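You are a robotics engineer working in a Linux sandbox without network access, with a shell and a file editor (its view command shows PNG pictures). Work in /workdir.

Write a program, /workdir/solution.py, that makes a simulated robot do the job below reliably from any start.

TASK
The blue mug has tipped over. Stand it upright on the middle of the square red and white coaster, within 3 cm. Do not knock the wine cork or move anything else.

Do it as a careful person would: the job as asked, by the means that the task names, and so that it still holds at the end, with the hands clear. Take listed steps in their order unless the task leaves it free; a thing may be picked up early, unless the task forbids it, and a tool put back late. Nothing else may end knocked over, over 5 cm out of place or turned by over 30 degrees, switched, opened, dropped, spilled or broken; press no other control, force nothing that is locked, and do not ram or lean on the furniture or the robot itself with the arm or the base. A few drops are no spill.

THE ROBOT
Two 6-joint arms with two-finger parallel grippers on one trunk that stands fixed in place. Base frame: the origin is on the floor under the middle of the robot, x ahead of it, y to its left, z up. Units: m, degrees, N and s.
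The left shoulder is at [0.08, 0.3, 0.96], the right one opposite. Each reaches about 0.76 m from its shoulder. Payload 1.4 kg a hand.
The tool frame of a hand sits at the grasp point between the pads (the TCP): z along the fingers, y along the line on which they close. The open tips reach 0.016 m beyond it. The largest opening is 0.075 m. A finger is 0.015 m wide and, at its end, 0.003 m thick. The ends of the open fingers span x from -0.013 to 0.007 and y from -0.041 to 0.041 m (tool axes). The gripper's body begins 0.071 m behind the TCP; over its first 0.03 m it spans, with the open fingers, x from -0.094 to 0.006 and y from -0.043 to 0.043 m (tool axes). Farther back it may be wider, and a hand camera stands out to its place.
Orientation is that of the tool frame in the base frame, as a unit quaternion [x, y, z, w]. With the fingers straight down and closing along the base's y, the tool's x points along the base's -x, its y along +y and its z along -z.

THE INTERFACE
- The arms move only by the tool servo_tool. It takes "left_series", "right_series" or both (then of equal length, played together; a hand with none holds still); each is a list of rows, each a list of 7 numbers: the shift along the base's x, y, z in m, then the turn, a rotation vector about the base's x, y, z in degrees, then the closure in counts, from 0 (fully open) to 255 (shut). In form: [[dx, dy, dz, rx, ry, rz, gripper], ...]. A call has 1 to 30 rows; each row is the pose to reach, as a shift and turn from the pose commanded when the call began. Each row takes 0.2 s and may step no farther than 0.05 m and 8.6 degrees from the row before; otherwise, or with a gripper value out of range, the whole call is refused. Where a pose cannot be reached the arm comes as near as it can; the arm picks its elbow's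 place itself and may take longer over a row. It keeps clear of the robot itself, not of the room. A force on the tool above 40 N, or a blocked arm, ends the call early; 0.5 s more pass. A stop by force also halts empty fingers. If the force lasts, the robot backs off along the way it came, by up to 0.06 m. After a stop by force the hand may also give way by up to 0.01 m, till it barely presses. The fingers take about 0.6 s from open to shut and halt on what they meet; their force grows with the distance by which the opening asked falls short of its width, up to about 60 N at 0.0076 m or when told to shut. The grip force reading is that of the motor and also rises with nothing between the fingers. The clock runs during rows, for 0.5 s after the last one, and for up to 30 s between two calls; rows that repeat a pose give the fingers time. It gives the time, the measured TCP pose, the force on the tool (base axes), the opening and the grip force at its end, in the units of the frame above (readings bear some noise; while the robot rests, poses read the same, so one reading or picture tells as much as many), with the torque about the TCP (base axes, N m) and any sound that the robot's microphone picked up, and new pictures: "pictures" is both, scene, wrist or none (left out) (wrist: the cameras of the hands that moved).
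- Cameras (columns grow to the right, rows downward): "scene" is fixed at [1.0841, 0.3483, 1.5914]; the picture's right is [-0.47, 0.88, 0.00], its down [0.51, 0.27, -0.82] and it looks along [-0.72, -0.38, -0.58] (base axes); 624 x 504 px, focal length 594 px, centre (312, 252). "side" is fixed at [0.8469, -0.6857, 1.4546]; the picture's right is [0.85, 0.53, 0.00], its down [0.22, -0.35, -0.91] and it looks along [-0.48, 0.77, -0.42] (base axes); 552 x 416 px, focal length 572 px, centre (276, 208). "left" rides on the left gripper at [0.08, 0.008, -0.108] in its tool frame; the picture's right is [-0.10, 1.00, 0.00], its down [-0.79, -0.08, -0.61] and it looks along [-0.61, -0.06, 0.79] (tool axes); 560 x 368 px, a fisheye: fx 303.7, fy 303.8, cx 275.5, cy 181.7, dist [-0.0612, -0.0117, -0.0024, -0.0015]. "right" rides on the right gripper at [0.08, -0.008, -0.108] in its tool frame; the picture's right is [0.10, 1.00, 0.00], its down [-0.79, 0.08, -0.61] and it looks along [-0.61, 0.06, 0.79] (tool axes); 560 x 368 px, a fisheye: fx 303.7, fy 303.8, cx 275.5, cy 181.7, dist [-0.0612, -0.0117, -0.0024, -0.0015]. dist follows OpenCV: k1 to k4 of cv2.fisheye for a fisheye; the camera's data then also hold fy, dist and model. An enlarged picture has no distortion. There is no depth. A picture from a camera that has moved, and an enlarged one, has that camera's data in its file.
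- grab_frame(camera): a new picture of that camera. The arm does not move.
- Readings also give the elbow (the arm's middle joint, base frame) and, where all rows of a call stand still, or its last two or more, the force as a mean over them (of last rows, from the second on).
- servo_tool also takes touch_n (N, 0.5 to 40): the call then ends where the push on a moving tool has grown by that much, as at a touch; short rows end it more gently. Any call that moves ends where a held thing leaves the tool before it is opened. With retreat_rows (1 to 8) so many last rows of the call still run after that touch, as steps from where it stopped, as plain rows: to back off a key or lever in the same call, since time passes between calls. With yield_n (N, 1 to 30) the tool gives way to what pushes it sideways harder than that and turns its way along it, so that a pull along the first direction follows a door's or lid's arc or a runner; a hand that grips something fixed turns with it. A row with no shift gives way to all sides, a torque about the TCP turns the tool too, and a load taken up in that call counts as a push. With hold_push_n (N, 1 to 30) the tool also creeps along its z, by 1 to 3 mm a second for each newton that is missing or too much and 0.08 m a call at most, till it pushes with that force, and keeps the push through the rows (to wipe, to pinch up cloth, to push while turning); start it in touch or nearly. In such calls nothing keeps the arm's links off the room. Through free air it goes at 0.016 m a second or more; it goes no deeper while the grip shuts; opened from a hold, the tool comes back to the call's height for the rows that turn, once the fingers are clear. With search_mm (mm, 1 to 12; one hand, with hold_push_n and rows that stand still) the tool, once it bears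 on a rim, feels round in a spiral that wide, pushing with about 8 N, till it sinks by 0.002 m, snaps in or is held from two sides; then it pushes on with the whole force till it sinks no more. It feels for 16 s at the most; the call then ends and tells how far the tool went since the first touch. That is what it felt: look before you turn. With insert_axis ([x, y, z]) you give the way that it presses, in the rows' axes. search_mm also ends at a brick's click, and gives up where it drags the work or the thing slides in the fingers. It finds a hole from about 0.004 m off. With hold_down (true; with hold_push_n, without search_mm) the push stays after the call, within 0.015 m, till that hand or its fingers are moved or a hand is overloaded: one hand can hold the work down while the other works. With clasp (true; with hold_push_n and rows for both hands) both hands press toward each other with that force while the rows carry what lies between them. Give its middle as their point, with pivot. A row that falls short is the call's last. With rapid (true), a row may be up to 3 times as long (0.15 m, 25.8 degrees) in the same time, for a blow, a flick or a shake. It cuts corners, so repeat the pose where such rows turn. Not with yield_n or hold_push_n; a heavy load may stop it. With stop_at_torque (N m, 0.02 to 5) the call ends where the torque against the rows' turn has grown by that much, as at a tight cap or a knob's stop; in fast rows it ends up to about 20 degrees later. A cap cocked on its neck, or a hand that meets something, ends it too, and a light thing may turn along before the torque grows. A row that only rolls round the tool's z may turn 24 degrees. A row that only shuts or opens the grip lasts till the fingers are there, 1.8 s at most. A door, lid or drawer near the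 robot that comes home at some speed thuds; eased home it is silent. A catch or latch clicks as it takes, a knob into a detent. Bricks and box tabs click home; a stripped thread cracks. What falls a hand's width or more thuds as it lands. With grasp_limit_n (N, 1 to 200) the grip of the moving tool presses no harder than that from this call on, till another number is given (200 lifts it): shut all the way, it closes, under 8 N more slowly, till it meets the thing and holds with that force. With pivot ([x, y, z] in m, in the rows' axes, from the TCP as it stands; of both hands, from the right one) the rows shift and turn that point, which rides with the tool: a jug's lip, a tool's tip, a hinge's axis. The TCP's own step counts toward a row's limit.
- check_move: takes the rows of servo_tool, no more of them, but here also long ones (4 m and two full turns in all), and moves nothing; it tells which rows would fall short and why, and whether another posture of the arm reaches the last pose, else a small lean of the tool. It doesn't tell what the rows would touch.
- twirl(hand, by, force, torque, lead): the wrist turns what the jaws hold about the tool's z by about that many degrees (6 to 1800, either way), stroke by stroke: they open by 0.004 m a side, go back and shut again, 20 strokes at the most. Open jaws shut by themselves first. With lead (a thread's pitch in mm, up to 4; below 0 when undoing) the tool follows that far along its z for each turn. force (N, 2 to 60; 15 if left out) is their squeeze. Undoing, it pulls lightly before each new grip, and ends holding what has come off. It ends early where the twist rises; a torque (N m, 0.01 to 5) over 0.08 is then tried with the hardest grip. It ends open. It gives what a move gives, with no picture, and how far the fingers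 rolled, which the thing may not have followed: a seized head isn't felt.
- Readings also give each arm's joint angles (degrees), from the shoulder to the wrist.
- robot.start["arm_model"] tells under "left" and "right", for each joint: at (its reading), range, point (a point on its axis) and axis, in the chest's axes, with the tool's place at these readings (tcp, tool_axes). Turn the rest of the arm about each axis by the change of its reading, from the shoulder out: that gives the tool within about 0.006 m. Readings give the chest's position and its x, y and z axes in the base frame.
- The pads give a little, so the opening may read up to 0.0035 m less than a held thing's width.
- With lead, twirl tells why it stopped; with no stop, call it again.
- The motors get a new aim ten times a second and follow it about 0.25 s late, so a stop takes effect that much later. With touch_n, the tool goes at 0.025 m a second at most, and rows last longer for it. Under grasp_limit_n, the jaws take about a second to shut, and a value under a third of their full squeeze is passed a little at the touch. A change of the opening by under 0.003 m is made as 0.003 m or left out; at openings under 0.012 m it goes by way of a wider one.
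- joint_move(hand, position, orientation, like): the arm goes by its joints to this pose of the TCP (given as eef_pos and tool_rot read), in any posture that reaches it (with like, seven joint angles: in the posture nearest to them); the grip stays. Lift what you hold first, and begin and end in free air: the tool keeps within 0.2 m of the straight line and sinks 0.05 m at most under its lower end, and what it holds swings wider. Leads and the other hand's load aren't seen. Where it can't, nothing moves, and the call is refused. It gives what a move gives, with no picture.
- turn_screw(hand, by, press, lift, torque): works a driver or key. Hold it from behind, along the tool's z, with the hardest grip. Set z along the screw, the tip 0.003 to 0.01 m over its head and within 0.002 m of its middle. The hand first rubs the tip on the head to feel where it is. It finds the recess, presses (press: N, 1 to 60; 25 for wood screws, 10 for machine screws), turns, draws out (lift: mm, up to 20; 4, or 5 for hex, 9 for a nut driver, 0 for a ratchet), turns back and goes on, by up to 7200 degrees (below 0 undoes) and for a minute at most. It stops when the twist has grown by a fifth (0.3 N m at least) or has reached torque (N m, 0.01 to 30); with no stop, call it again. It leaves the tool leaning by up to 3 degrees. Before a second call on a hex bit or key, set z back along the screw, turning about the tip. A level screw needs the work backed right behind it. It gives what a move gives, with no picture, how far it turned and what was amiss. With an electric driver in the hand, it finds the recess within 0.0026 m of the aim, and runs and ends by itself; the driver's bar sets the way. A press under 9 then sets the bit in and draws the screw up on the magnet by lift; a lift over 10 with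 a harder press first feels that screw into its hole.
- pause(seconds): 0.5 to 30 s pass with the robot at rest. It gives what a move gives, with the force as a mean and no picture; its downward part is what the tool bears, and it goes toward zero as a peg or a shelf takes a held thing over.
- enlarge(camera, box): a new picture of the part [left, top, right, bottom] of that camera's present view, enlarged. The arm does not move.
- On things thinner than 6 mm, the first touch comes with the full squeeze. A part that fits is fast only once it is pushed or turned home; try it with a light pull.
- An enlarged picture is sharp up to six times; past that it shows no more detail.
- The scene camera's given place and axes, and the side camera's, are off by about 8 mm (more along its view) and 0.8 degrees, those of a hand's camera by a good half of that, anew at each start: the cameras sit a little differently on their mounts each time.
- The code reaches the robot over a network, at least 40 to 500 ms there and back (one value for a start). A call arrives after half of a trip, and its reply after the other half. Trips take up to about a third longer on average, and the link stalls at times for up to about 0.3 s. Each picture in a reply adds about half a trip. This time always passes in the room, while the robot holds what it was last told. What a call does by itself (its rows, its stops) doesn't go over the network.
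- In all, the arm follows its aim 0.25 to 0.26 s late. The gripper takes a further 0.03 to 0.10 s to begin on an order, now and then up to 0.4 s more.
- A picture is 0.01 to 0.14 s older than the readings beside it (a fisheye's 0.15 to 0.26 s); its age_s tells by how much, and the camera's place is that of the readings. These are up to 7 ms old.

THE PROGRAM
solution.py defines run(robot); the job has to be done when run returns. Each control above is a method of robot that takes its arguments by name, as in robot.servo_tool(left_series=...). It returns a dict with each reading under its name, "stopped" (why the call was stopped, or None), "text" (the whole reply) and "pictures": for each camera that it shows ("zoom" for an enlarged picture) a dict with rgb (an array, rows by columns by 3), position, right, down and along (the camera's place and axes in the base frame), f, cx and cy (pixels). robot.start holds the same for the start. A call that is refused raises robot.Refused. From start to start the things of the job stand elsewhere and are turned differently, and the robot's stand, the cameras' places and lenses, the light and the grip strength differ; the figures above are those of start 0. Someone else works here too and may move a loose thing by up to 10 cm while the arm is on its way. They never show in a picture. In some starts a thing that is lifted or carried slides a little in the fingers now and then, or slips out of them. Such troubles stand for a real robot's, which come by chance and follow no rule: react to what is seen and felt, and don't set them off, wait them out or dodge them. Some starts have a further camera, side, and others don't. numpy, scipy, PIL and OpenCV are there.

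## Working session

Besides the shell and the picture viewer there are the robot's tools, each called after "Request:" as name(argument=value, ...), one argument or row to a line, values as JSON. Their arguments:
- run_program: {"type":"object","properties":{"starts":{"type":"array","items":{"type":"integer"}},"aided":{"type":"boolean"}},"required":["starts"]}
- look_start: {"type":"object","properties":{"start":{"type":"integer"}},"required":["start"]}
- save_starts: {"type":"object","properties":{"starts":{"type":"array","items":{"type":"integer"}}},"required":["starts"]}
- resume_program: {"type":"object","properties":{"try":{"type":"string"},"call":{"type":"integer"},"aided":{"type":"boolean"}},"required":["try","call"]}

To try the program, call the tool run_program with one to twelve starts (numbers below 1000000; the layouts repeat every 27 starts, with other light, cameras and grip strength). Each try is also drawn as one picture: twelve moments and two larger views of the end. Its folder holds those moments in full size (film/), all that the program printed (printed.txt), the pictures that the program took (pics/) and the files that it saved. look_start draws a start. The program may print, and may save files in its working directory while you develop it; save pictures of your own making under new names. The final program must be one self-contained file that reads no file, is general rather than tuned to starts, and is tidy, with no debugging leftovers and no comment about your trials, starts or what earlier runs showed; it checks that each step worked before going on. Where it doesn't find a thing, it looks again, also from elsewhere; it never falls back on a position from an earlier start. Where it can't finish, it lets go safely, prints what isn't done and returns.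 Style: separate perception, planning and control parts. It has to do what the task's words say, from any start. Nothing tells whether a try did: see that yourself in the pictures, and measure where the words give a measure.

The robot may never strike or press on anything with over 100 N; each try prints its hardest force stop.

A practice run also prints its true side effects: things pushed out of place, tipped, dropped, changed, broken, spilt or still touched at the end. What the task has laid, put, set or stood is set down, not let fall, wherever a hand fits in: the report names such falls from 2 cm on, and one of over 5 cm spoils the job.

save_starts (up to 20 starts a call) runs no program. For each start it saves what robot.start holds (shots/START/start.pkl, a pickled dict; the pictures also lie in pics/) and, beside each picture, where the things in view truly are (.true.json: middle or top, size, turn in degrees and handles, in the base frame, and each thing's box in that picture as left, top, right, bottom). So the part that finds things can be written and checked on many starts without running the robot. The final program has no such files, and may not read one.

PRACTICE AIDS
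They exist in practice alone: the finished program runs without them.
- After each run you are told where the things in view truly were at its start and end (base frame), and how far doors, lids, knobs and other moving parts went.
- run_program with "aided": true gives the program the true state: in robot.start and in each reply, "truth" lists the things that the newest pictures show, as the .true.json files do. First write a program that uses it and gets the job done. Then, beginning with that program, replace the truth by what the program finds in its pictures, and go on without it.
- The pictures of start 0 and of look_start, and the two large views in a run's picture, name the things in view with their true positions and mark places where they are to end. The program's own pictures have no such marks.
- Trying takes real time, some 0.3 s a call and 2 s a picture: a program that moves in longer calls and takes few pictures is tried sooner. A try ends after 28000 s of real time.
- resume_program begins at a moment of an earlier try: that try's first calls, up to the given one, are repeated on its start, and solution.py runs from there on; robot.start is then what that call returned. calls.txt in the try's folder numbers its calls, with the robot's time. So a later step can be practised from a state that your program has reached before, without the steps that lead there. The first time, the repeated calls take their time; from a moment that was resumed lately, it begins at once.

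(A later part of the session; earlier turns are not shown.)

```bash
cd /workdir && cat parts/0_head* parts/1_geometry* parts/2_perception*
```

```text
"""Stand the tipped blue mug upright on the middle of the red and white coaster.

The mug is wider than the jaws, so a hand pinches its wall at the rim, turns it
upright low over the counter and sets it down. The other hand's camera and the
fixed cameras watch. Units are metres and radians, in the base frame.
"""
from copy import copy
from dataclasses import dataclass
from itertools import combinations

import cv2
import numpy as np
from scipy.optimize import least_squares
from scipy.spatial.transform import Rotation

COUNTER = 0.90
MUG_RADIUS, MUG_HEIGHT = 0.039, 0.095
COASTER_SIDE, COASTER_THICKNESS = 0.094, 0.002
CORK_RADIUS, CORK_HEIGHT = 0.011, 0.038
BOTTLE_RADIUS, BOTTLE_SHOULDER, BOTTLE_NECK, BOTTLE_HEIGHT = 0.038, 0.22, 0.016, 0.30
MAX_OPENING, FINGERTIP = 0.075, 0.016
HANDS = ("left", "right")
UP = np.array([0.0, 0.0, 1.0])
# ======================================================================
# Geometry
# ======================================================================

def unit(v):
    v = np.asarray(v, float)
    return v / np.linalg.norm(v, axis=-1, keepdims=True)


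def turn(axis, angle):
    """Rotation matrices about the x (0), y (1) or z (2) axis."""
    angle = np.asarray(angle, float)
    i, j = (axis + 1) % 3, (axis + 2) % 3
    R = np.zeros(angle.shape + (3, 3))
    R[..., axis, axis] = 1
    R[..., i, i] = R[..., j, j] = np.cos(angle)
    R[..., j, i] = np.sin(angle)
    R[..., i, j] = -np.sin(angle)
    return R


def from_rotvec(v):
    return Rotation.from_rotvec(v).as_matrix()


def to_rotvec(R):
    return Rotation.from_matrix(R).as_rotvec()


def best_turn(vectors, targets):
    """The rotation that takes vectors nearest to their targets."""
    U, _, V = np.linalg.svd(targets.T @ vectors)
    return U @ np.diag([1, 1, np.linalg.det(U @ V)]) @ V


def frame(z, x):
    """The rotation with this z axis whose x axis lies nearest to x."""
    z = unit(z)
    x = unit(np.asarray(x, float) - z * np.dot(x, z))
    return np.column_stack([x, np.cross(z, x), z])


def pose(R, p):
    R, p = np.asarray(R, float), np.asarray(p, float)
    T = np.zeros(np.broadcast_shapes(R.shape[:-2], p.shape[:-1]) + (4, 4))
    T[..., :3, :3], T[..., :3, 3], T[..., 3, 3] = R, p, 1
    return T


def shifted(T, offset):
    return pose(T[..., :3, :3], T[..., :3, 3] + offset)


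def apply(T, points):
    return points @ np.swapaxes(T[..., :3, :3], -1, -2) + T[..., None, :3, 3]


def nudged(T, change):
    """A pose shifted by change[:3] and turned about its own origin by change[3:]."""
    return pose(from_rotvec(change[3:]) @ T[:3, :3], T[:3, 3] + change[:3])


def change_between(A, B):
    """The nudge that takes pose A to pose B."""
    return np.r_[B[:3, 3] - A[:3, 3], to_rotvec(B[:3, :3] @ A[:3, :3].T)]


def between(A, B, shares):
    """Poses at these shares of the straight way from A to B."""
    shares = np.asarray(shares, float)[:, None]
    R = from_rotvec(shares * to_rotvec(B[:3, :3] @ A[:3, :3].T)) @ A[:3, :3]
    return pose(R, A[:3, 3] + shares * (B[:3, 3] - A[:3, 3]))


def gap(A, B):
    """Distance and angle between two poses."""
    return np.linalg.norm(change_between(A, B).reshape(2, 3), axis=1)


def radial(angle):
    return turn(2, angle)[..., 0]


def circle(radius, z, count):
    return radius * radial(np.linspace(0, 2 * np.pi, count, endpoint=False)) + z * UP


# The mug's frame: origin in the middle of its foot, z toward the mouth, x toward the handle.
MUG_TAPER, FOOT_RADIUS, FOOT_ROUNDING = 0.016, 0.033, 0.0045
HANDLE_DROOP = np.radians(26)
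HANDLE_HALF_WIDTHS = np.array([0.0036, 0.006, 0.0036])
HANDLE_LINE = np.array([[0.040, 0, 0.079], [0.049, 0, 0.083], [0.060, 0, 0.079], [0.069, 0, 0.069],
                        [0.072, 0, 0.056], [0.069, 0, 0.042], [0.062, 0, 0.028], [0.052, 0, 0.019],
                        [0.040, 0, 0.014]])
MUG_BALLS = np.vstack(
    [np.column_stack([circle(radius - 0.002, z, 16), np.full(16, 0.002)])
     for radius, z in ((0.036, 0.002), (0.038, 0.047), (MUG_RADIUS, 0.093))]
    + [np.column_stack([HANDLE_LINE[1:-1], np.full(7, 0.005)])])


def mug_middle(mug):
    return mug[..., :3, 3] + mug[..., :3, 2] * MUG_HEIGHT / 2


def mug_tilt(mug):
    return np.arccos(np.clip(mug[2, 2], -1, 1))


def mug_height(mug):
    """Height of the mug's lowest point over the counter."""
    return (apply(mug, MUG_BALLS[:, :3])[..., 2] - MUG_BALLS[:, 3]).min(-1) - COUNTER


def at_height(mug, height):
    return shifted(mug, np.asarray(height - mug_height(mug))[..., None] * UP)


def hand_balls(opening):
    """The hand with its camera as balls (x, y, z, radius) in the tool frame."""
    half = opening / 2
    finger = [(0.0, 0.012, 0.004), (-0.002, -0.008, 0.007), (-0.018, -0.008, 0.007),
              (-0.004, -0.03, 0.009), (-0.034, -0.03, 0.009),
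              (-0.005, -0.056, 0.011), (-0.045, -0.056, 0.011), (-0.083, -0.056, 0.011)]
    balls = [(x, side * (half + r), z, r) for x, z, r in finger for side in (-1, 1)]
    balls += [(x, y, -0.076, 0.012) for x in (-0.082, -0.044, -0.006) for y in (-0.032, 0, 0.032)]
    balls += [(-0.044, 0, z, 0.032) for z in (-0.1, -0.13, -0.16, -0.185)]
    balls += [(-0.08, 0, -0.1, 0.018), (0.095, 0, -0.125, 0.018),
              (0.06, 0, -0.125, 0.008), (0.02, 0, -0.125, 0.008)]
    return np.array(balls)


class Kinematics:
    """One arm: base yaw, shoulder, elbow, wrist pitch, wrist yaw and roll.

    The joint values count from the posture with the upper arm vertical and the
    rest of the arm pointing ahead.
    """
    JOINTS = [0, 1, 3, 4, 5, 6]
    ZERO = np.array([0.0, 0, 90, 0, 90, 0])
    AXES = np.eye(3)[[2, 1, 1, 1, 2, 0]]

    def __init__(self, start, hand):
        model = start["arm_model"][hand]
        T, points, axes = pose(np.eye(3), start["chest position"]), [], []
        for joint, zero in zip(self.JOINTS, self.ZERO):
            point, axis = np.array(model["point"][joint]), unit(model["axis"][joint])
            points.append(apply(T, point[None])[0])
            axes.append(T[:3, :3] @ axis)
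            R = from_rotvec(axis * np.radians(zero - model["at"][joint]))
            T = T @ pose(R, point - R @ point)
        tool = T @ pose(np.array(model["tool_axes"]).T, model["tcp"])
        wrist = np.array([points[4][0], points[0][1], points[3][2]])
        self.signs = np.sign(np.sum(np.array(axes) * self.AXES, axis=1))
        self.base = np.array([points[0][0], points[0][1], points[1][2]])
        self.shoulder_offset = points[1][0] - points[0][0]
        self.upper_arm = points[2][2] - points[1][2]
        self.forearm = (points[3] - points[2]) * [1, 0, 1]
        self.link = wrist[0] - points[3][0]
        self.tool_axes = np.round(tool[:3, :3])
        self.wrist_in_tool = self.tool_axes.T @ (wrist - tool[:3, 3])
        ends = np.radians(np.array(model["range"])[self.JOINTS].T - self.ZERO) * self.signs
        self.low, self.high = ends.min(0), ends.max(0)

    def chain(self, q):
        """The tool's pose, the joints' places and the wrist link's rotation."""
        q = np.asarray(q, float)
        yaw = turn(2, q[..., 0])
        upper = yaw @ turn(1, q[..., 1])
        fore = upper @ turn(1, q[..., 2])
        link = fore @ turn(1, q[..., 3])
        R = link @ turn(2, q[..., 4]) @ turn(0, q[..., 5]) @ self.tool_axes
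        shoulder = self.base + yaw[..., 0] * self.shoulder_offset
        elbow = shoulder + upper[..., 2] * self.upper_arm
        knuckle = elbow + fore @ self.forearm
        wrist = knuckle + link[..., 0] * self.link
        return pose(R, wrist - R @ self.wrist_in_tool), (shoulder, elbow, knuckle, wrist), link

    def forward(self, q):
        return self.chain(q)[0]

    def inverse(self, T):
        """Joint values for tool poses, and how much reach is left over."""
        R = T[..., :3, :3]
        wrist = T[..., :3, 3] + R @ self.wrist_in_tool - self.base
        base_yaw = np.arctan2(wrist[..., 1], wrist[..., 0])
        local = turn(2, -base_yaw) @ R
        yaw = np.arcsin(np.clip(local[..., 1, 2], -1, 1))
        pitch = np.arctan2(-local[..., 2, 2], local[..., 0, 2])
        out = np.hypot(wrist[..., 0], wrist[..., 1]) - self.shoulder_offset - self.link * np.cos(pitch)
        rise = wrist[..., 2] + self.link * np.sin(pitch)
        a, b, span = self.upper_arm, np.linalg.norm(self.forearm), np.hypot(out, rise)
        c = np.clip(span, 0.05, a + b)
        shoulder = np.arctan2(out, rise) - np.arccos(np.clip((a * a + c * c - b * b) / (2 * a * c), -1, 1))
        elbow = (np.arcsin(np.clip((a * a + b * b - c * c) / (2 * a * b), -1, 1))
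                 + np.arctan2(self.forearm[2], self.forearm[0]))
        rest = np.swapaxes(turn(1, pitch) @ turn(2, yaw), -1, -2) @ local @ self.tool_axes.T
        roll = np.arctan2(rest[..., 2, 1], rest[..., 1, 1])
        return np.stack([base_yaw, shoulder, elbow, pitch - shoulder - elbow, yaw, roll], -1), a + b - span

    def margin(self, q):
        return np.minimum(q - self.low, self.high - q).min(-1)

    def balls(self, q, opening):
        """The whole arm as balls: their middles and their radii."""
        tool, (shoulder, elbow, knuckle, wrist), link = self.chain(q)
        hand = hand_balls(opening)
        links = [wrist + link[..., 2] * 0.055, (wrist + knuckle) / 2 + link[..., 2] * 0.03]
        links += [knuckle + (elbow - knuckle) * s for s in np.linspace(0, 1, 6)]
        links += [elbow + (shoulder - elbow) * s for s in (0.2, 0.4, 0.6)]
        radii = [0.04, 0.04, 0.045, 0.035, 0.035, 0.04, 0.045, 0.055, 0.045, 0.04, 0.04]
        return (np.concatenate([apply(tool, hand[:, :3]), np.stack(links, -2)], -2),
                np.concatenate([hand[:, 3], radii]))
# ======================================================================
# Perception
# ======================================================================

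GRANITE = np.array([1.0, 0.8, 0.6])
BLUE = 0.13
MAP_CORNER, MAP_SIZE, MAP_STEP = np.array([0.28, -0.40]), np.array([0.64, 1.06]), 0.004

# How far a pose may be off before it is fitted: three shifts and three turns.
AT_REST = np.array([0.02, 0.02, 0.002, 0.03, 0.03, 0.3])
KNOWN = np.repeat([0.001, 0.01], 3)
IN_HAND = np.repeat([0.012, 0.1], 3)
HAND_READING = np.repeat([0.008, 0.035], 3)


def counter_grid(step=MAP_STEP, z=COUNTER):
    """Points on the part of the counter that the arms work on."""
    xy = MAP_CORNER + np.moveaxis(np.indices(np.round(MAP_SIZE / step).astype(int)), 0, -1) * step
    return np.dstack([xy, np.full(xy.shape[:2], z)])


def ramp(value, low, high):
    return np.clip((np.nan_to_num(value, nan=low) - low) / (high - low), 0, 1)


def blueness(red, green, blue):
    return (blue - np.maximum(red, green)) / (blue + 0.15)


class View:
    """A white-balanced picture with the pose of its camera (x right, y down, z along).

    It takes over the balance and the pose correction of the view that it is like.
    """
    WIDEST = np.radians(66)

    def __init__(self, picture, like=None):
        rgb = picture["rgb"].astype(np.float32) + 2
        self.focal = np.array([picture["f"], picture.get("fy", picture["f"])])
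        self.centre = np.array([picture["cx"], picture["cy"]]) - 0.5
        self.dist = picture["dist"] if picture.get("model") == "fisheye" else None
        self.read = pose(frame(picture["along"], picture["right"]), picture["position"])
        self.pose = self.read if like is None else like.pose @ np.linalg.inv(like.read) @ self.read
        self.gain = self.white_balance(rgb) if like is None else like.gain
        self.rgb = rgb * self.gain
        self.blueness = blueness(*cv2.split(self.rgb))

    def white_balance(self, rgb):
        """The gains that give the granite its usual colour."""
        colours = self.sample(rgb, counter_grid()[40:110, 50:220]).reshape(-1, 3)
        brown = colours[(colours[:, 0] > 1.08 * colours[:, 1]) & (colours[:, 1] > 1.12 * colours[:, 2])]
        return np.float32(GRANITE / np.median(brown, axis=0) if len(brown) > 200 else np.full(3, 1 / 120))

    @property
    def eye(self):
        return self.pose[:3, 3]

    def bend(self, angle):
        return angle * np.polyval([*self.dist[::-1], 1], angle * angle)

    def project(self, points):
        """Pixels of points; far outside the picture for those behind the camera."""
        local = (points - self.eye) @ self.pose[:3, :3]
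        off_axis = np.hypot(local[..., 0], local[..., 1]) + 1e-9
        angle = np.arctan2(off_axis, local[..., 2])
        out = np.tan(angle) if self.dist is None else self.bend(angle)
        pixels = self.centre + self.focal * local[..., :2] * (out / off_axis)[..., None]
        return np.where((angle < self.WIDEST)[..., None], pixels, -1e4)

    def rays(self, pixels):
        flat = (pixels - self.centre) / self.focal
        out = np.linalg.norm(flat, axis=-1, keepdims=True) + 1e-9
        angles = np.linspace(0, self.WIDEST, 200)
        angle = np.arctan(out) if self.dist is None else np.interp(out, self.bend(angles), angles)
        return np.concatenate([flat / out * np.sin(angle), np.cos(angle)], -1) @ self.pose[:3, :3].T

    def on_level(self, pixels, z):
        """Where the rays of pixels meet a level plane."""
        rays = self.rays(pixels)
        return self.eye + rays * ((z - self.eye[2]) / np.minimum(rays[..., 2], -1e-3))[..., None]

    def sample(self, layer, points):
        """A layer's values at points; NaN outside the picture."""
        pixels = self.project(points).astype(np.float32).reshape(-1, 2)
        rows = np.resize(pixels, (len(pixels) // 1000 + 1, 1000, 2))
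        values = cv2.remap(layer, rows, None, cv2.INTER_LINEAR, borderValue=[np.nan] * 3)
        channels = layer.shape[2:]
        return values.reshape(-1, *channels)[:len(pixels)].reshape(points.shape[:-1] + channels)


# ---- Bringing the views into one frame by the counter's speckle ----

def speckle(view):
    """The counter's pattern as seen from straight above."""
    light = np.log(view.sample(view.rgb.sum(2), counter_grid(MAP_STEP / 2) - [MAP_STEP / 4, MAP_STEP / 4, 0]))
    light = cv2.resize(light, None, fx=0.5, fy=0.5, interpolation=cv2.INTER_AREA)
    detail = np.nan_to_num(cv2.GaussianBlur(light, (0, 0), 0.7) - cv2.GaussianBlur(light, (0, 0), 2.5))
    return detail / np.sqrt(cv2.GaussianBlur(detail ** 2, (0, 0), 4.0) + 0.03 ** 2)


def match_speckle(view, other, reach):
    """Pairs of pixels at which two views show the same spot of the counter."""
    half, reach, grid = 8, int(reach / MAP_STEP), counter_grid()
    A, B = speckle(view), np.pad(speckle(other), reach)
    here, there = [], []
    for i in range(half, A.shape[0] - half, half):
        for j in range(half, A.shape[1] - half, half):
            patch = A[i - half:i + half + 1, j - half:j + half + 1]
            if patch.std() > 0.6:
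                area = B[i - half:i + half + 2 * reach + 1, j - half:j + half + 2 * reach + 1]
                scores = cv2.matchTemplate(area, patch, cv2.TM_CCORR) / np.sum(patch ** 2)
                _, best, _, (dj, di) = cv2.minMaxLoc(scores)
                if best > 0.5 and 0 < min(di, dj) and max(di, dj) < 2 * reach:
< truncated lines 349-380 >
...OUNTER)) - there, -50, 50) for a, b, here, there in pairs]

    def errors(changes):
        miss = np.vstack(misses(changes))
        return np.r_[(miss / np.sqrt(1 + np.sum(miss ** 2, 1, keepdims=True) / 4)).ravel(), changes / doubt]

    start = np.concatenate([change_between(view.read, view.pose) for view in views])
    left_over = misses(least_squares(errors, start, x_scale=doubt, max_nfev=30).x)
    return [sum(np.sum(np.linalg.norm(miss, axis=1) < 1.5)
                for miss, pair in zip(left_over, pairs) if view in pair[:2]) for view in views]


def register(views):
    """Correct the poses of views by name; gives those that could be brought to agree."""
    every = list(views.values())
    for i in range(1, len(every)):
        swing_into_place(every[i], every[:i])
    for reach in (0.04, 0.02, 0.012):
        matches = adjust(every, reach)
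    return {name: view for (name, view), count in zip(views.items(), matches) if count >= 25}


def bare_counter(views):
    """For each map point, the share of a mug's footprint where two views see the counter itself."""
    agreement = [cv2.GaussianBlur(a * b, (0, 0), 3.5) for a, b in combinations(map(speckle, views), 2)]
    return cv2.blur(np.float32(np.max(agreement, axis=0) > 0.4), (25, 25))


# ---- The mug ----

def beside_body(points, eyes):
    """Whether points of the mug's frame are seen clear of its body."""
    sight = unit((eyes - points) * [1, 1, 0])
    return np.abs(np.cross(sight, points)[..., 2]) > MUG_RADIUS + 0.004


def mug_outline(eye):
    """Points on the border of the blue, and the ways out of it, for an eye in the mug's frame."""
    bearing = np.arctan2(eye[1], eye[0])
    half = np.arccos(min(MUG_RADIUS / np.hypot(eye[0], eye[1]), 1.0))
    heights = np.tile(np.linspace(0.012, 0.088, 14), 2)[:, None]
    flank = radial(bearing + half * np.repeat([-1, 1], 14))
    arc = radial(bearing + half * np.linspace(-0.9, 0.9, 18))

    wall = flank * (MUG_RADIUS - MUG_TAPER * (MUG_HEIGHT - heights)) + heights * UP
    rim = arc * (MUG_RADIUS - 0.0007) + (MUG_HEIGHT - 0.0008) * UP
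    rim_out = unit(np.cross(np.cross(arc, UP), eye - rim))

    foot = arc * FOOT_RADIUS + FOOT_ROUNDING * UP
    foot_out = unit(np.cross(np.cross(UP, arc), eye - foot))
    bulge = np.hypot(foot_out[:, 2], np.maximum(np.sum(foot_out * arc, 1), 0))
    foot = foot + foot_out * FOOT_ROUNDING * bulge[:, None]

    loop = HANDLE_LINE[1:-1]
    loop_out = unit(np.cross(HANDLE_LINE[2:] - HANDLE_LINE[:-2], eye - loop))
    loop, loop_out = np.vstack([loop, loop]), np.vstack([loop_out, -loop_out])
    loop = loop + loop_out * np.linalg.norm(loop_out * HANDLE_HALF_WIDTHS, axis=1, keepdims=True)
    clear = beside_body(loop, eye)
    return np.vstack([wall, rim, foot, loop[clear]]), np.vstack([flank, rim_out, foot_out, loop_out[clear]])


def measure_outline(view, mug, reach):
    """Outline points, their ways out, how far out the blue truly ends, and the noise of that."""
    points, outs = mug_outline(apply(np.linalg.inv(mug), view.eye[None])[0])
    points, outs = apply(mug, points), outs @ mug[:3, :3].T
    pixel = np.linalg.norm(points.mean(0) - view.eye) / view.focal[0]
    steps = np.linspace(-1, 1, 61) * (reach + 2 * pixel)
    blue = view.sample(view.blueness, points[:, None] + steps[:, None] * outs[:, None]) - BLUE
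    inner, outer = blue[:, :-1], blue[:, 1:]
    ends = np.where((inner > 0) & (outer <= 0),
                    steps[:-1] + (steps[1] - steps[0]) * inner / np.maximum(inner - outer, 1e-6), np.inf)
    ends = ends[np.arange(len(ends)), np.abs(ends).argmin(1)]
    seen = np.isfinite(ends)
    return points[seen], outs[seen], ends[seen], np.hypot(0.6 * pixel, 0.0006)


def fit_mug(guess, doubt, views, own=None):
    """The mug's pose that fits its outlines best. The working hand's own view is moved to fit too."""
    middle, weights = pose(guess[:3, :3], mug_middle(guess)), 1 / np.r_[doubt, HAND_READING] ** 2
    to_foot = pose(np.eye(3), -UP * MUG_HEIGHT / 2)
    camera = own.pose if own else None
    change = np.zeros(12)
    for reach in (0.024, 0.018, 0.012, 0.008, 0.005, 0.004, 0.003, 0.003):
        normal, pull = np.diag(weights), -weights * change
        now = nudged(middle, change[:6])
        for view in views + [own] if own else views:
            points, outs, ends, noise = measure_outline(view, now @ to_foot, reach)
            by_mug, by_camera = (np.hstack([outs, np.cross(points - origin, outs)])
                                 for origin in (now[:3, 3], view.eye))
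            J = np.hstack([by_mug, -by_camera * (view is own)])
            trust = 0.25 / noise ** 2 / (1 + (ends / (0.4 * reach + noise)) ** 2) ** 2
            normal, pull = normal + (J.T * trust) @ J, pull + (J.T * trust) @ ends
        change += np.linalg.solve(normal, pull)
        if own:
            own.pose = nudged(camera, change[6:])
    return nudged(middle, change[:6]) @ to_foot


def mug_evidence(view, mugs):
    """How much of each supposed mug a view bears out, and how much of it lies in the picture.

    Both count in side views of the mug. The wall and the handle must be blue,
    the mouth pale and the foot neither.
    """
    wall = np.vstack([circle(MUG_RADIUS - 0.001, z, 16) for z in np.linspace(0.009, 0.086, 5)])
    disc = np.vstack([circle(0.026, 0, 8), circle(0.01, 0, 2)])
    body, loop = np.vstack([wall, disc + UP * MUG_HEIGHT, disc]), HANDLE_LINE[1:-1]
    faces = np.vstack([unit(wall * [1, 1, 0]) * np.pi / len(wall), [UP * 0.04] * 10, [-UP * 0.04] * 10])
    paleness = np.repeat([0, 1, -0.5, 0], [len(wall), 10, 10, len(loop)])
    eyes = apply(np.linalg.inv(mugs), view.eye[None])
    share = np.hstack([np.maximum(np.sum(unit(eyes - body) * faces, -1), 0), 0.025 * beside_body(loop, eyes)])
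    red, green, blue = np.moveaxis(view.sample(view.rgb, apply(mugs, np.vstack([body, loop]))), -1, 0)
    is_blue = np.tanh((blueness(red, green, blue) - BLUE) / 0.08)
    is_pale = np.tanh((blue / red - 0.66) / 0.08)
    fits = np.where(paleness == 0, is_blue, np.where(is_blue > 0, -1, paleness * is_pale))
    return np.nansum(share * fits, 1), np.sum(share * np.isfinite(red), 1)


def support(views, mugs):
    """The evidence of all views; one in which the mug is hidden counts as none."""
    return sum(np.maximum(mug_evidence(view, np.asarray(mugs))[0], 0) for view in views)


def shows_mug(view, mug):
    evidence, in_picture = np.ravel(mug_evidence(view, mug[None]))
    return in_picture > 0.12 and evidence > 0.55 * in_picture


def resting_mugs():
    """The ways in which the mug can rest, with its middle over the origin."""
    lying = [turn(0, MUG_TAPER - np.pi / 2) @ turn(2, roll) for roll in (HANDLE_DROOP, np.pi - HANDLE_DROOP)]
    R = np.concatenate([turn(2, np.radians(np.arange(0, 360, step))) @ rest
                        for rest, step in zip(lying + [np.eye(3), turn(0, np.pi)], (15, 15, 30, 30))])
    return at_height(pose(R, -R[:, :, 2] * MUG_HEIGHT / 2), 0.0)


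def blue_spots(views):
    """Places on the counter where some view shows a patch of the mug's blue."""
    spots = []
    for view in views:
        _, _, stats, middles = cv2.connectedComponentsWithStats(np.uint8(view.blueness > 1.6 * BLUE))
        for pixels, spot in zip(stats[1:, cv2.CC_STAT_AREA], view.on_level(middles[1:], COUNTER + 0.045)):
            area = pixels * (np.linalg.norm(spot - view.eye) / view.focal[0]) ** 2
            on_map = np.all(np.abs(spot[:2] - MAP_CORNER - MAP_SIZE / 2) < MAP_SIZE / 2)
            if 0.0008 < area < 0.02 and on_map and all(np.linalg.norm(spot - s) > 0.025 for s in spots):
                spots.append(spot)
    return [spot * [1, 1, 0] for spot in spots]


def find_mug(views):
    """The resting mug's pose, or None."""
    offsets = np.vstack([circle(0, 0, 1), circle(0.012, 0, 6), circle(0.024, 0, 12)])
    resting, fitted = resting_mugs(), []
    for spot in blue_spots(views):
        mugs = shifted(resting[:, None], spot + offsets)
        scores = support(views, mugs.reshape(-1, 4, 4)).reshape(mugs.shape[:2])
        for i in np.argsort(-scores.max(1))[:5]:
            fitted.append(fit_mug(mugs[i, scores[i].argmax()], AT_REST, views))
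    scores = support(views, fitted) if fitted else [0]
    return fitted[np.argmax(scores)] if max(scores) > 0.5 else None


def find_held_mug(guess, views, own):
    """The held mug's pose, also if it has slid down the fingers, and the hand's view moved to fit."""
    fits = []
    for slide in (0.0, 0.018):
        moved = copy(own)
        mug = fit_mug(shifted(guess, -slide * guess[:3, 2]), IN_HAND, views, moved)
        fits.append((support(views + [moved], [mug])[0] - 3 * slide, mug, moved))
    return max(fits, key=lambda fit: fit[0])[1:]


# ---- The coaster and what stands in the way ----

def find_coaster(views):
    """The coaster's middle, by its red ring on white as seen from above, or None."""
    step = 0.002
    grid = counter_grid(step, COUNTER + COASTER_THICKNESS)
    reds = whites = 0
    for view in views:
        red, green, blue = np.moveaxis(view.sample(view.rgb, grid), -1, 0)
        reds = reds + ramp((red + blue / 2 - 1.5 * green) / (red + 0.3), 0.08, 0.3)
        whites = whites + ramp(np.minimum(green, blue / 0.85), 0.9, 1.4)
    offsets = np.moveaxis(np.mgrid[-36:37, -36:37], 0, -1) * step
    scores = 0
    for yaw in np.radians(np.arange(0, 90, 5)):
        local = np.abs(offsets @ turn(2, yaw)[:2, :2])
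        from_edge = local.max(-1) - COASTER_SIDE / 2
        from_ring = np.abs(np.linalg.norm(np.maximum(local - 0.029, 0), axis=-1) - 0.0095)
        ring, beside = from_ring < 0.0025, (from_ring > 0.004) & (from_ring < 0.008)
        card, outside = beside & (from_edge < 0), (from_edge > 0.002) & (from_edge < 0.008)
        red, white = (np.maximum(cv2.filter2D(layer, -1, np.float32(a / a.sum() - b / b.sum())), 0)
                      for layer, a, b in ((reds, ring, beside), (whites, card, outside)))
        scores = np.maximum(scores, np.sqrt(red * white))
    best = np.unravel_index(scores.argmax(), scores.shape)
    return grid[best][:2] if scores[best] > 0.5 else None


def find_uprights(views, colour, radius, levels, top):
    """The likeliest places at which a round thing of this colour stands out from its surroundings."""
    grid, scores = counter_grid(), 0
    across, beyond = radius * np.array([-0.6, 0, 0.6]), radius + 0.008
    for view in views:
        layer = cv2.GaussianBlur(colour(*cv2.split(view.rgb)), (0, 0), 0.7)
        away = unit((grid - view.eye) * [1, 1, 0])
        aside = np.cross(away, UP)
        body, *around = (
            np.nan_to_num(view.sample(layer, np.array(
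                [grid + aside * side + away * depth + UP * z for side in sides for z in heights]))).mean(0)
            for sides, heights, depth in ((across, levels, 0), ([-beyond], levels, 0), ([beyond], levels, 0),
                                          (across, [-0.004], -beyond), (across, [top + 0.004], beyond)))
        scores = scores + np.maximum(body - np.max(around, axis=0), 0)
    window = np.ones((2 * int(2 * beyond / MAP_STEP) + 1,) * 2)
    peaks = (scores >= cv2.dilate(scores, window)) & (scores > max(0.75 * scores.max(), 0.3 * len(views)))
    return grid[peaks][:, :2]


def find_corks(views):
    """The cork, and whatever looks as much like it, as posts (x, y, radius, top)."""
    def cream(red, green, blue):
        return (ramp(green, 0.6, 1.0) * ramp(green / red, 0.80, 0.85)
                * ramp(-np.abs(blue / green - 0.68), -0.2, -0.12))

    places = find_uprights(views, cream, CORK_RADIUS, (0.008, 0.019, 0.03), CORK_HEIGHT)
    return [(x, y, CORK_RADIUS, COUNTER + CORK_HEIGHT) for x, y in places]


def find_bottles(views):
    """The wine bottle as posts (x, y, radius, top)."""
    def olive(red, green, blue):
        return ramp(green / red, 0.84, 0.92) * ramp(-blue / green, -0.85, -0.72) * ramp(-green, -0.9, -0.6)

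    places = find_uprights(views, olive, BOTTLE_RADIUS, np.linspace(0.015, 0.19, 6), BOTTLE_HEIGHT)
    return [(x, y, radius, COUNTER + top) for x, y in places
            for radius, top in ((BOTTLE_RADIUS, BOTTLE_SHOULDER), (BOTTLE_NECK, BOTTLE_HEIGHT))]


@dataclass
class Layout:
    """What has been seen on the counter."""
    mug: np.ndarray
    coaster: np.ndarray
    corks: list
    bottles: list
    bare: np.ndarray

    @property
    def posts(self):
        return self.corks + self.bottles

    def bareness(self, points):
        cells = np.clip(((points[..., :2] - MAP_CORNER) / MAP_STEP).astype(int), 0, np.array(self.bare.shape) - 1)
        return self.bare[cells[..., 0], cells[..., 1]]

    def refresh(self, views):
        """Take note of a moved coaster or cork; True if there was one."""
        coaster = find_coaster(views)
        moved = coaster is not None and np.linalg.norm(coaster - self.coaster) > 0.008
        if moved:
            self.coaster = coaster
        corks = [new for new in find_corks(views)
                 if all(np.linalg.norm(np.subtract(new, old)) > 0.025 for old in self.corks)]
        self.corks += corks
        return moved or bool(corks)


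class Eyes:
    """The robot's cameras, with the corrections that the latest survey gave them."""

    def __init__(self, robot):
        self.robot = robot
        self.fixed = [name for name in robot.start["pictures"] if name not in HANDS]
        self.known, self.steady = {}, []

    def first_glance(self):
        """Roughly where the start's pictures show the mug and the coaster."""
        views = [View(self.robot.start["pictures"][name]) for name in self.fixed]
        mug = find_mug(views)
        places = [None if mug is None else mug_middle(mug)[:2], find_coaster(views)]
        return [place for place in places if place is not None]

    def picture(self, camera):
        return self.robot.grab_frame(camera=camera)["pictures"][camera]

    def survey(self):
        """The layout as all cameras show it, or None if the mug or the coaster isn't seen."""
        self.known = {name: View(self.picture(name)) for name in (*self.fixed, *HANDS)}
        self.steady = register(self.known)
        views = list(self.steady.values())
        if len(views) < 2:
            return None
        mug, coaster = find_mug(views), find_coaster(views)
        if mug is None or coaster is None:
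            return None
        return Layout(mug, coaster, find_corks(views), find_bottles(views), bare_counter(views))

    def watch(self, working):
        """New views of the cameras that have kept still since the survey."""
        return [View(self.picture(name), self.known[name]) for name in self.steady if name != working]

    def own_view(self, arm):
        """A new view of the working hand's camera, placed where the hand is thought to be."""
        view = View(self.picture(arm.hand), self.known[arm.hand])
        view.pose = arm.tool @ np.linalg.inv(arm.reading) @ view.read
        return view
```

```bash
cd /workdir && sed -n 108,150p parts/2_perception.py; cat parts/3_planning.py
```

```text
            patch = A[i - half:i + half + 1, j - half:j + half + 1]
            if patch.std() > 0.6:
                area = B[i - half:i + half + 2 * reach + 1, j - half:j + half + 2 * reach + 1]
                scores = cv2.matchTemplate(area, patch, cv2.TM_CCORR) / np.sum(patch ** 2)
                _, best, _, (dj, di) = cv2.minMaxLoc(scores)
                if best > 0.5 and 0 < min(di, dj) and max(di, dj) < 2 * reach:
                    peak = np.maximum(scores[di - 1:di + 2, dj - 1:dj + 2] - best / 2, 0)
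                    shift = np.array([di, dj]) - reach + np.array([peak.sum(1), peak.sum(0)]) @ [-1, 0, 1] / peak.sum()
                    here.append(grid[i, j])
                    there.append(grid[i, j] + np.append(shift, 0) * MAP_STEP)
    return view.project(np.reshape(here, (-1, 3))), other.project(np.reshape(there, (-1, 3)))


def swing_into_place(view, others):
    """Turn a view about its camera so that most of the speckle agrees with the other views."""
    pairs = [(other, *match_speckle(view, other, 0.10)) for other in others]
    rays = np.vstack([view.rays(here) for _, here, _ in pairs])
    aims = np.vstack([unit(other.on_level(there, COUNTER) - view.eye) for other, _, there in pairs])
    agreed, rng = np.zeros(len(rays), bool), np.random.default_rng(0)
    for _ in range(300 if len(rays) >= 10 else 0):
        pick = rng.choice(len(rays), 3, replace=False)
        swing = best_turn(rays[pick], aims[pick])
        close = np.linalg.norm(rays @ swing.T - aims, axis=1) < 0.02
        if np.trace(swing) > 1 + 2 * np.cos(np.radians(14)) and close.sum() > agreed.sum():
            agreed = close
    if agreed.sum() >= 10:
        view.pose = pose(best_turn(rays[agreed], aims[agreed]) @ view.pose[:3, :3], view.eye)


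def adjust(views, reach):
    """Move the views, within their doubt, until they agree; gives each one's count of matches."""
    pairs = [(a, b, *match_speckle(a, b, reach)) for a, b in combinations(views, 2)]
    doubt = np.concatenate([np.repeat([0.008, 0.012 if view.dist is None else 0.05], 3) for view in views])

    def misses(changes):
        for view, change in zip(views, changes.reshape(-1, 6)):
            view.pose = nudged(view.read, change)
        return [np.clip(b.project(a.on_level(here, COUNTER)) - there, -50, 50) for a, b, here, there in pairs]

    def errors(changes):
        miss = np.vstack(misses(changes))
        return np.r_[(miss / np.sqrt(1 + np.sum(miss ** 2, 1, keepdims=True) / 4)).ravel(), changes / doubt]

# ======================================================================
# Planning
# ======================================================================

PINCH_DEPTH = 0.028
ENTRY_OPENING, RELEASE_OPENING = 0.048, 0.036
CARRY_HEIGHT = 0.024
HANDLE_SHARE = 0.019
TOO_COSTLY = 100.0


@dataclass
class Pinch:
    """A hold on the rim: by which arm, and the tool's pose in the mug's frame."""
    hand: str
    grip: np.ndarray
    cost: float
    reaches_goal: bool


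def lookout(kin, target):
    """Joint values that raise a hand and show its camera the counter round a target."""
    away = np.asarray(target) - kin.base[:2]
    shoulder, elbow, pitch = (np.interp(np.linalg.norm(away), [0.42, 0.69, 0.93], values)
                              for values in ([-20, 0, 0], [0, -27, -32], [82, 81, 78]))
    return np.array([np.arctan2(away[1], away[0]), *np.radians([shoulder, elbow, pitch, 0, 0])])


def off_centre(mug, coaster):
    """How far the mug's axis, or its middle with the handle, is from the coaster's middle."""
    middles = apply(mug, np.array([[0, 0, 0], [HANDLE_SHARE, 0, 0]]))
    return np.linalg.norm(middles[:, :2] - coaster, axis=1).max()


def rim_grip(angle, lean, side):
    """The tool's pose in the mug's frame for a pinch at this angle round the rim.

    The tool leans about its closing line; the wedge of the finger is centred
    where it crosses the rim.
    """
    outward = radial(angle)
    across = np.cross(side * outward, -UP)
    z = -UP * np.cos(lean) - across * np.sin(lean)
    x = np.cross(side * outward, z)
    tip = FINGERTIP * z
    slopes = np.tan(lean), np.tan(lean - np.radians(40))
    crossing = tip @ across + PINCH_DEPTH * np.mean(slopes) + 0.0033 * np.sin(lean) * (slopes[0] - slopes[1])
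    p = outward * (MUG_RADIUS - 0.005) - across * crossing + UP * (MUG_HEIGHT - PINCH_DEPTH - tip[2])
    return pose(np.column_stack([x, side * outward, z]), p)


def pinch_depth(grip):
    """How far past the rim the fingertips are."""
    return MUG_HEIGHT - grip[2, 3] - FINGERTIP * grip[2, 2]


def approach_poses(mug, grip):
    """The tool's poses on the way in: for a first look, before the mouth, and at the pinch."""
    pinch, axis = mug @ grip, mug[:3, 2]
    return np.stack([shifted(pinch, axis * (PINCH_DEPTH + 0.035) + UP * 0.03 * (1 - axis[2])),
                     shifted(pinch, axis * (PINCH_DEPTH + 0.012)), pinch], -3)


def room(middles, radii, posts):
    """Least distance from balls to upright cylinders (x, y, radius, top)."""
    least = np.full(middles.shape[:-2], 1.0)
    for x, y, radius, top in posts:
        out, over = np.hypot(middles[..., 0] - x, middles[..., 1] - y) - radius, middles[..., 2] - top
        distance = np.hypot(np.maximum(out, 0), np.maximum(over, 0)) + np.minimum(np.maximum(out, over), 0)
        least = np.minimum(least, (distance - radii).min(-1))
    return least


def tightness(margin, ample):
    """A cost that is nothing where a margin is ample and too much where it is used up."""
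    return 0.4 * np.maximum(ample - margin, 0) ** 2 / (ample * np.maximum(margin, ample / 1000))


def posture_cost(kin, q, opening, posts, ample=0.055):
    middles, radii = kin.balls(q, opening)
    return (tightness(kin.margin(q), np.radians(20))
            + tightness((middles[..., 2] - radii).min(-1) - COUNTER - 0.003, 0.03)
            + 4 * tightness(room(middles, radii, posts) - 0.006, ample))


def tool_cost(kin, tools, opening, posts):
    q, spare = kin.inverse(tools)
    return posture_cost(kin, q, opening, posts) + tightness(spare, 0.05)


def holding_cost(kin, mugs, grip, posts):
    load = room(apply(mugs, MUG_BALLS[:, :3]), MUG_BALLS[:, 3], posts)
    return tool_cost(kin, mugs @ grip, 0.008, posts) + 4 * tightness(load - 0.002, 0.05)


def mug_posts(mug):
    """The mug as an obstacle."""
    balls = apply(mug, MUG_BALLS[:, :3])
    axis = apply(mug, np.outer([0.01, 0.0475, 0.085], UP))
    radius = MUG_RADIUS - 0.012 * (1 - abs(mug[2, 2]))
    return ([(x, y, radius, balls[:, 2].max()) for x, y, _ in axis]
            + [(x, y, 0.005, z + 0.005) for x, y, z in apply(mug, HANDLE_LINE)])


def best_stand(kin, grip, spot, posts):
    """The easiest way for this grip to stand the mug at a spot, and its cost.

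    The mug is set a little off toward the side without the handle, so that it
    is central both with and without it.
    """
    swings = np.radians(np.arange(-100, 101, 10))
    away = np.arctan2(spot[1] - kin.base[1], spot[0] - kin.base[0])
    yaws = away + swings - np.arctan2(grip[1, 2], grip[0, 2])
    mugs = pose(turn(2, yaws), np.append(spot, COUNTER) - radial(yaws) * HANDLE_SHARE / 4)
    low = holding_cost(kin, mugs, grip, posts)
    high = tool_cost(kin, shifted(mugs @ grip, UP * (PINCH_DEPTH + 0.02)), RELEASE_OPENING, posts)
    cost = np.maximum(low, high) + 0.1 * swings ** 2
    return mugs[np.argmin(cost)], cost.min()


def plan_pinch(kins, layout):
    """The best rim pinch of either arm, or None if the rim is out of reach."""
    mug = layout.mug
    lying = mug_tilt(mug) > np.radians(45)
    top = np.arctan2(mug[2, 1], mug[2, 0]) if lying else 0.0
    options = [(offset, lean, side) for offset in np.radians(np.arange(-180, 180, 15))
               for lean in np.radians([0, 10, 20, 30, 35, 40, 45, 50, 55, 60]) for side in (1, -1)
               if np.cos(top + offset) < np.cos(np.radians(50))]
    grips = np.array([rim_grip(top + offset, lean, side) for offset, lean, side in options])
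    offsets, leans, _ = np.array(options).T
    awkward = ((leans - np.radians(30)) / np.radians(35)) ** 2 + lying * 0.6 * offsets ** 2
    found = []
    for hand, kin in kins.items():
        costs = tool_cost(kin, approach_poses(mug, grips), ENTRY_OPENING, layout.posts).max(-1) + awkward
        for i in np.argsort(costs)[:40]:
            if costs[i] < TOO_COSTLY:
                stand = best_stand(kin, grips[i], layout.coaster, layout.posts)[1]
                found.append(Pinch(hand, grips[i], costs[i] + min(stand, 20.0), stand < TOO_COSTLY))
    return min(found, key=lambda pinch: pinch.cost, default=None)


def plan_transit(kin, start, end, opening, posts):
    """The freest joint path for the empty hand, straight or bowed, and whether it is clear."""
    s = np.linspace(0, 1, 41)[:, None]
    bows = np.random.default_rng(0).normal(size=(400, 2, 6)) * np.radians([10, 16, 14, 18, 12, 12])
    bows *= np.linspace(0, 1.5, len(bows))[:, None, None]
    paths = (start + s * (end - start)
             + bows[:, :1] * np.sin(np.pi * s) + 0.5 * bows[:, 1:] * np.sin(2 * np.pi * s))
    cost = posture_cost(kin, paths, opening, posts, ample=0.09)
    best = np.argmin(cost[:, 1:].mean(1) + 0.1 * np.abs(np.diff(paths, axis=1)).sum((1, 2)))
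    return paths[best], cost[best, 3:].max() < TOO_COSTLY


def carry_path(start, end, bow, height):
    """Mug poses from start to over end, low over the counter and bowed to one side."""
    s = np.linspace(0, 1, 25)
    A, B = (pose(T[:3, :3], mug_middle(T)) for T in (start, end))
    aside = np.cross(UP, unit(B[:3, 3] - A[:3, 3] + [1e-6, 0, 0]))
    mugs = shifted(between(A, B, s), np.outer(bow * np.sin(np.pi * s), aside))
    mugs = shifted(mugs, -mugs[:, :3, 2] * MUG_HEIGHT / 2)
    return at_height(mugs, CARRY_HEIGHT + (height - CARRY_HEIGHT) * np.minimum(1, 3 * np.sin(np.pi * s)))


def path_cost(kin, mugs, grip, layout):
    """What a way costs; it may begin as tight as it has to, but not twist the arm round."""
    cost = holding_cost(kin, mugs, grip, layout.posts)
    cost = np.where(cost <= cost[0], np.minimum(cost, 10.0), cost)
    jump = np.abs(np.diff(kin.inverse(mugs @ grip)[0], axis=0)).max()
    unknown = 1 - layout.bareness(mug_middle(mugs))
    return (cost.max() + cost.mean()) / 2 + 2 * unknown.mean() + TOO_COSTLY * (jump > np.radians(25))


def plan_delivery(kin, grip, layout):
    """The mug's poses on the best way to hover over the coaster, or None."""
    end, cost = best_stand(kin, grip, layout.coaster, layout.posts)
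    ways = [(carry_path(layout.mug, end, bow, height), 5 * abs(bow) + 30 * (height - CARRY_HEIGHT))
            for bow in (0, -0.03, 0.03, -0.06, 0.06, -0.1, 0.1) for height in (CARRY_HEIGHT, 0.06)]
    costs = [path_cost(kin, mugs, grip, layout) + extra for mugs, extra in ways]
    return ways[np.argmin(costs)][0] if max(cost, min(costs)) < TOO_COSTLY else None


def plan_righting(kin, grip, layout):
    """The mug's poses as it is turned upright over a bare spot near by, or None."""
    best, least = None, TOO_COSTLY
    for offset in np.vstack([circle(radius, 0, 16) for radius in (0.03, 0.06, 0.09, 0.12, 0.16)]):
        spot = (mug_middle(layout.mug) + offset)[:2]
        to_go = np.linalg.norm(spot - layout.coaster)
        end, cost = best_stand(kin, grip, spot, layout.posts)
        cost += 3 * (np.linalg.norm(offset) + to_go) + 0.5 * (to_go < 0.1) + 5 * (1 - layout.bareness(spot))
        if cost < least:
            mugs = carry_path(layout.mug, end, 0, CARRY_HEIGHT)
            cost += path_cost(kin, mugs, grip, layout)
            if cost < least:
                best, least = mugs, cost
    return best


def strides(mugs):
    """A way cut into parts short enough to check the hold between them."""
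    steps = np.array([gap(A, B) for A, B in zip(mugs, mugs[1:])]).sum(0)
    return np.array_split(mugs[1:], int(np.ceil(max(steps[0] / 0.075, steps[1] / np.radians(35), 1))))
```

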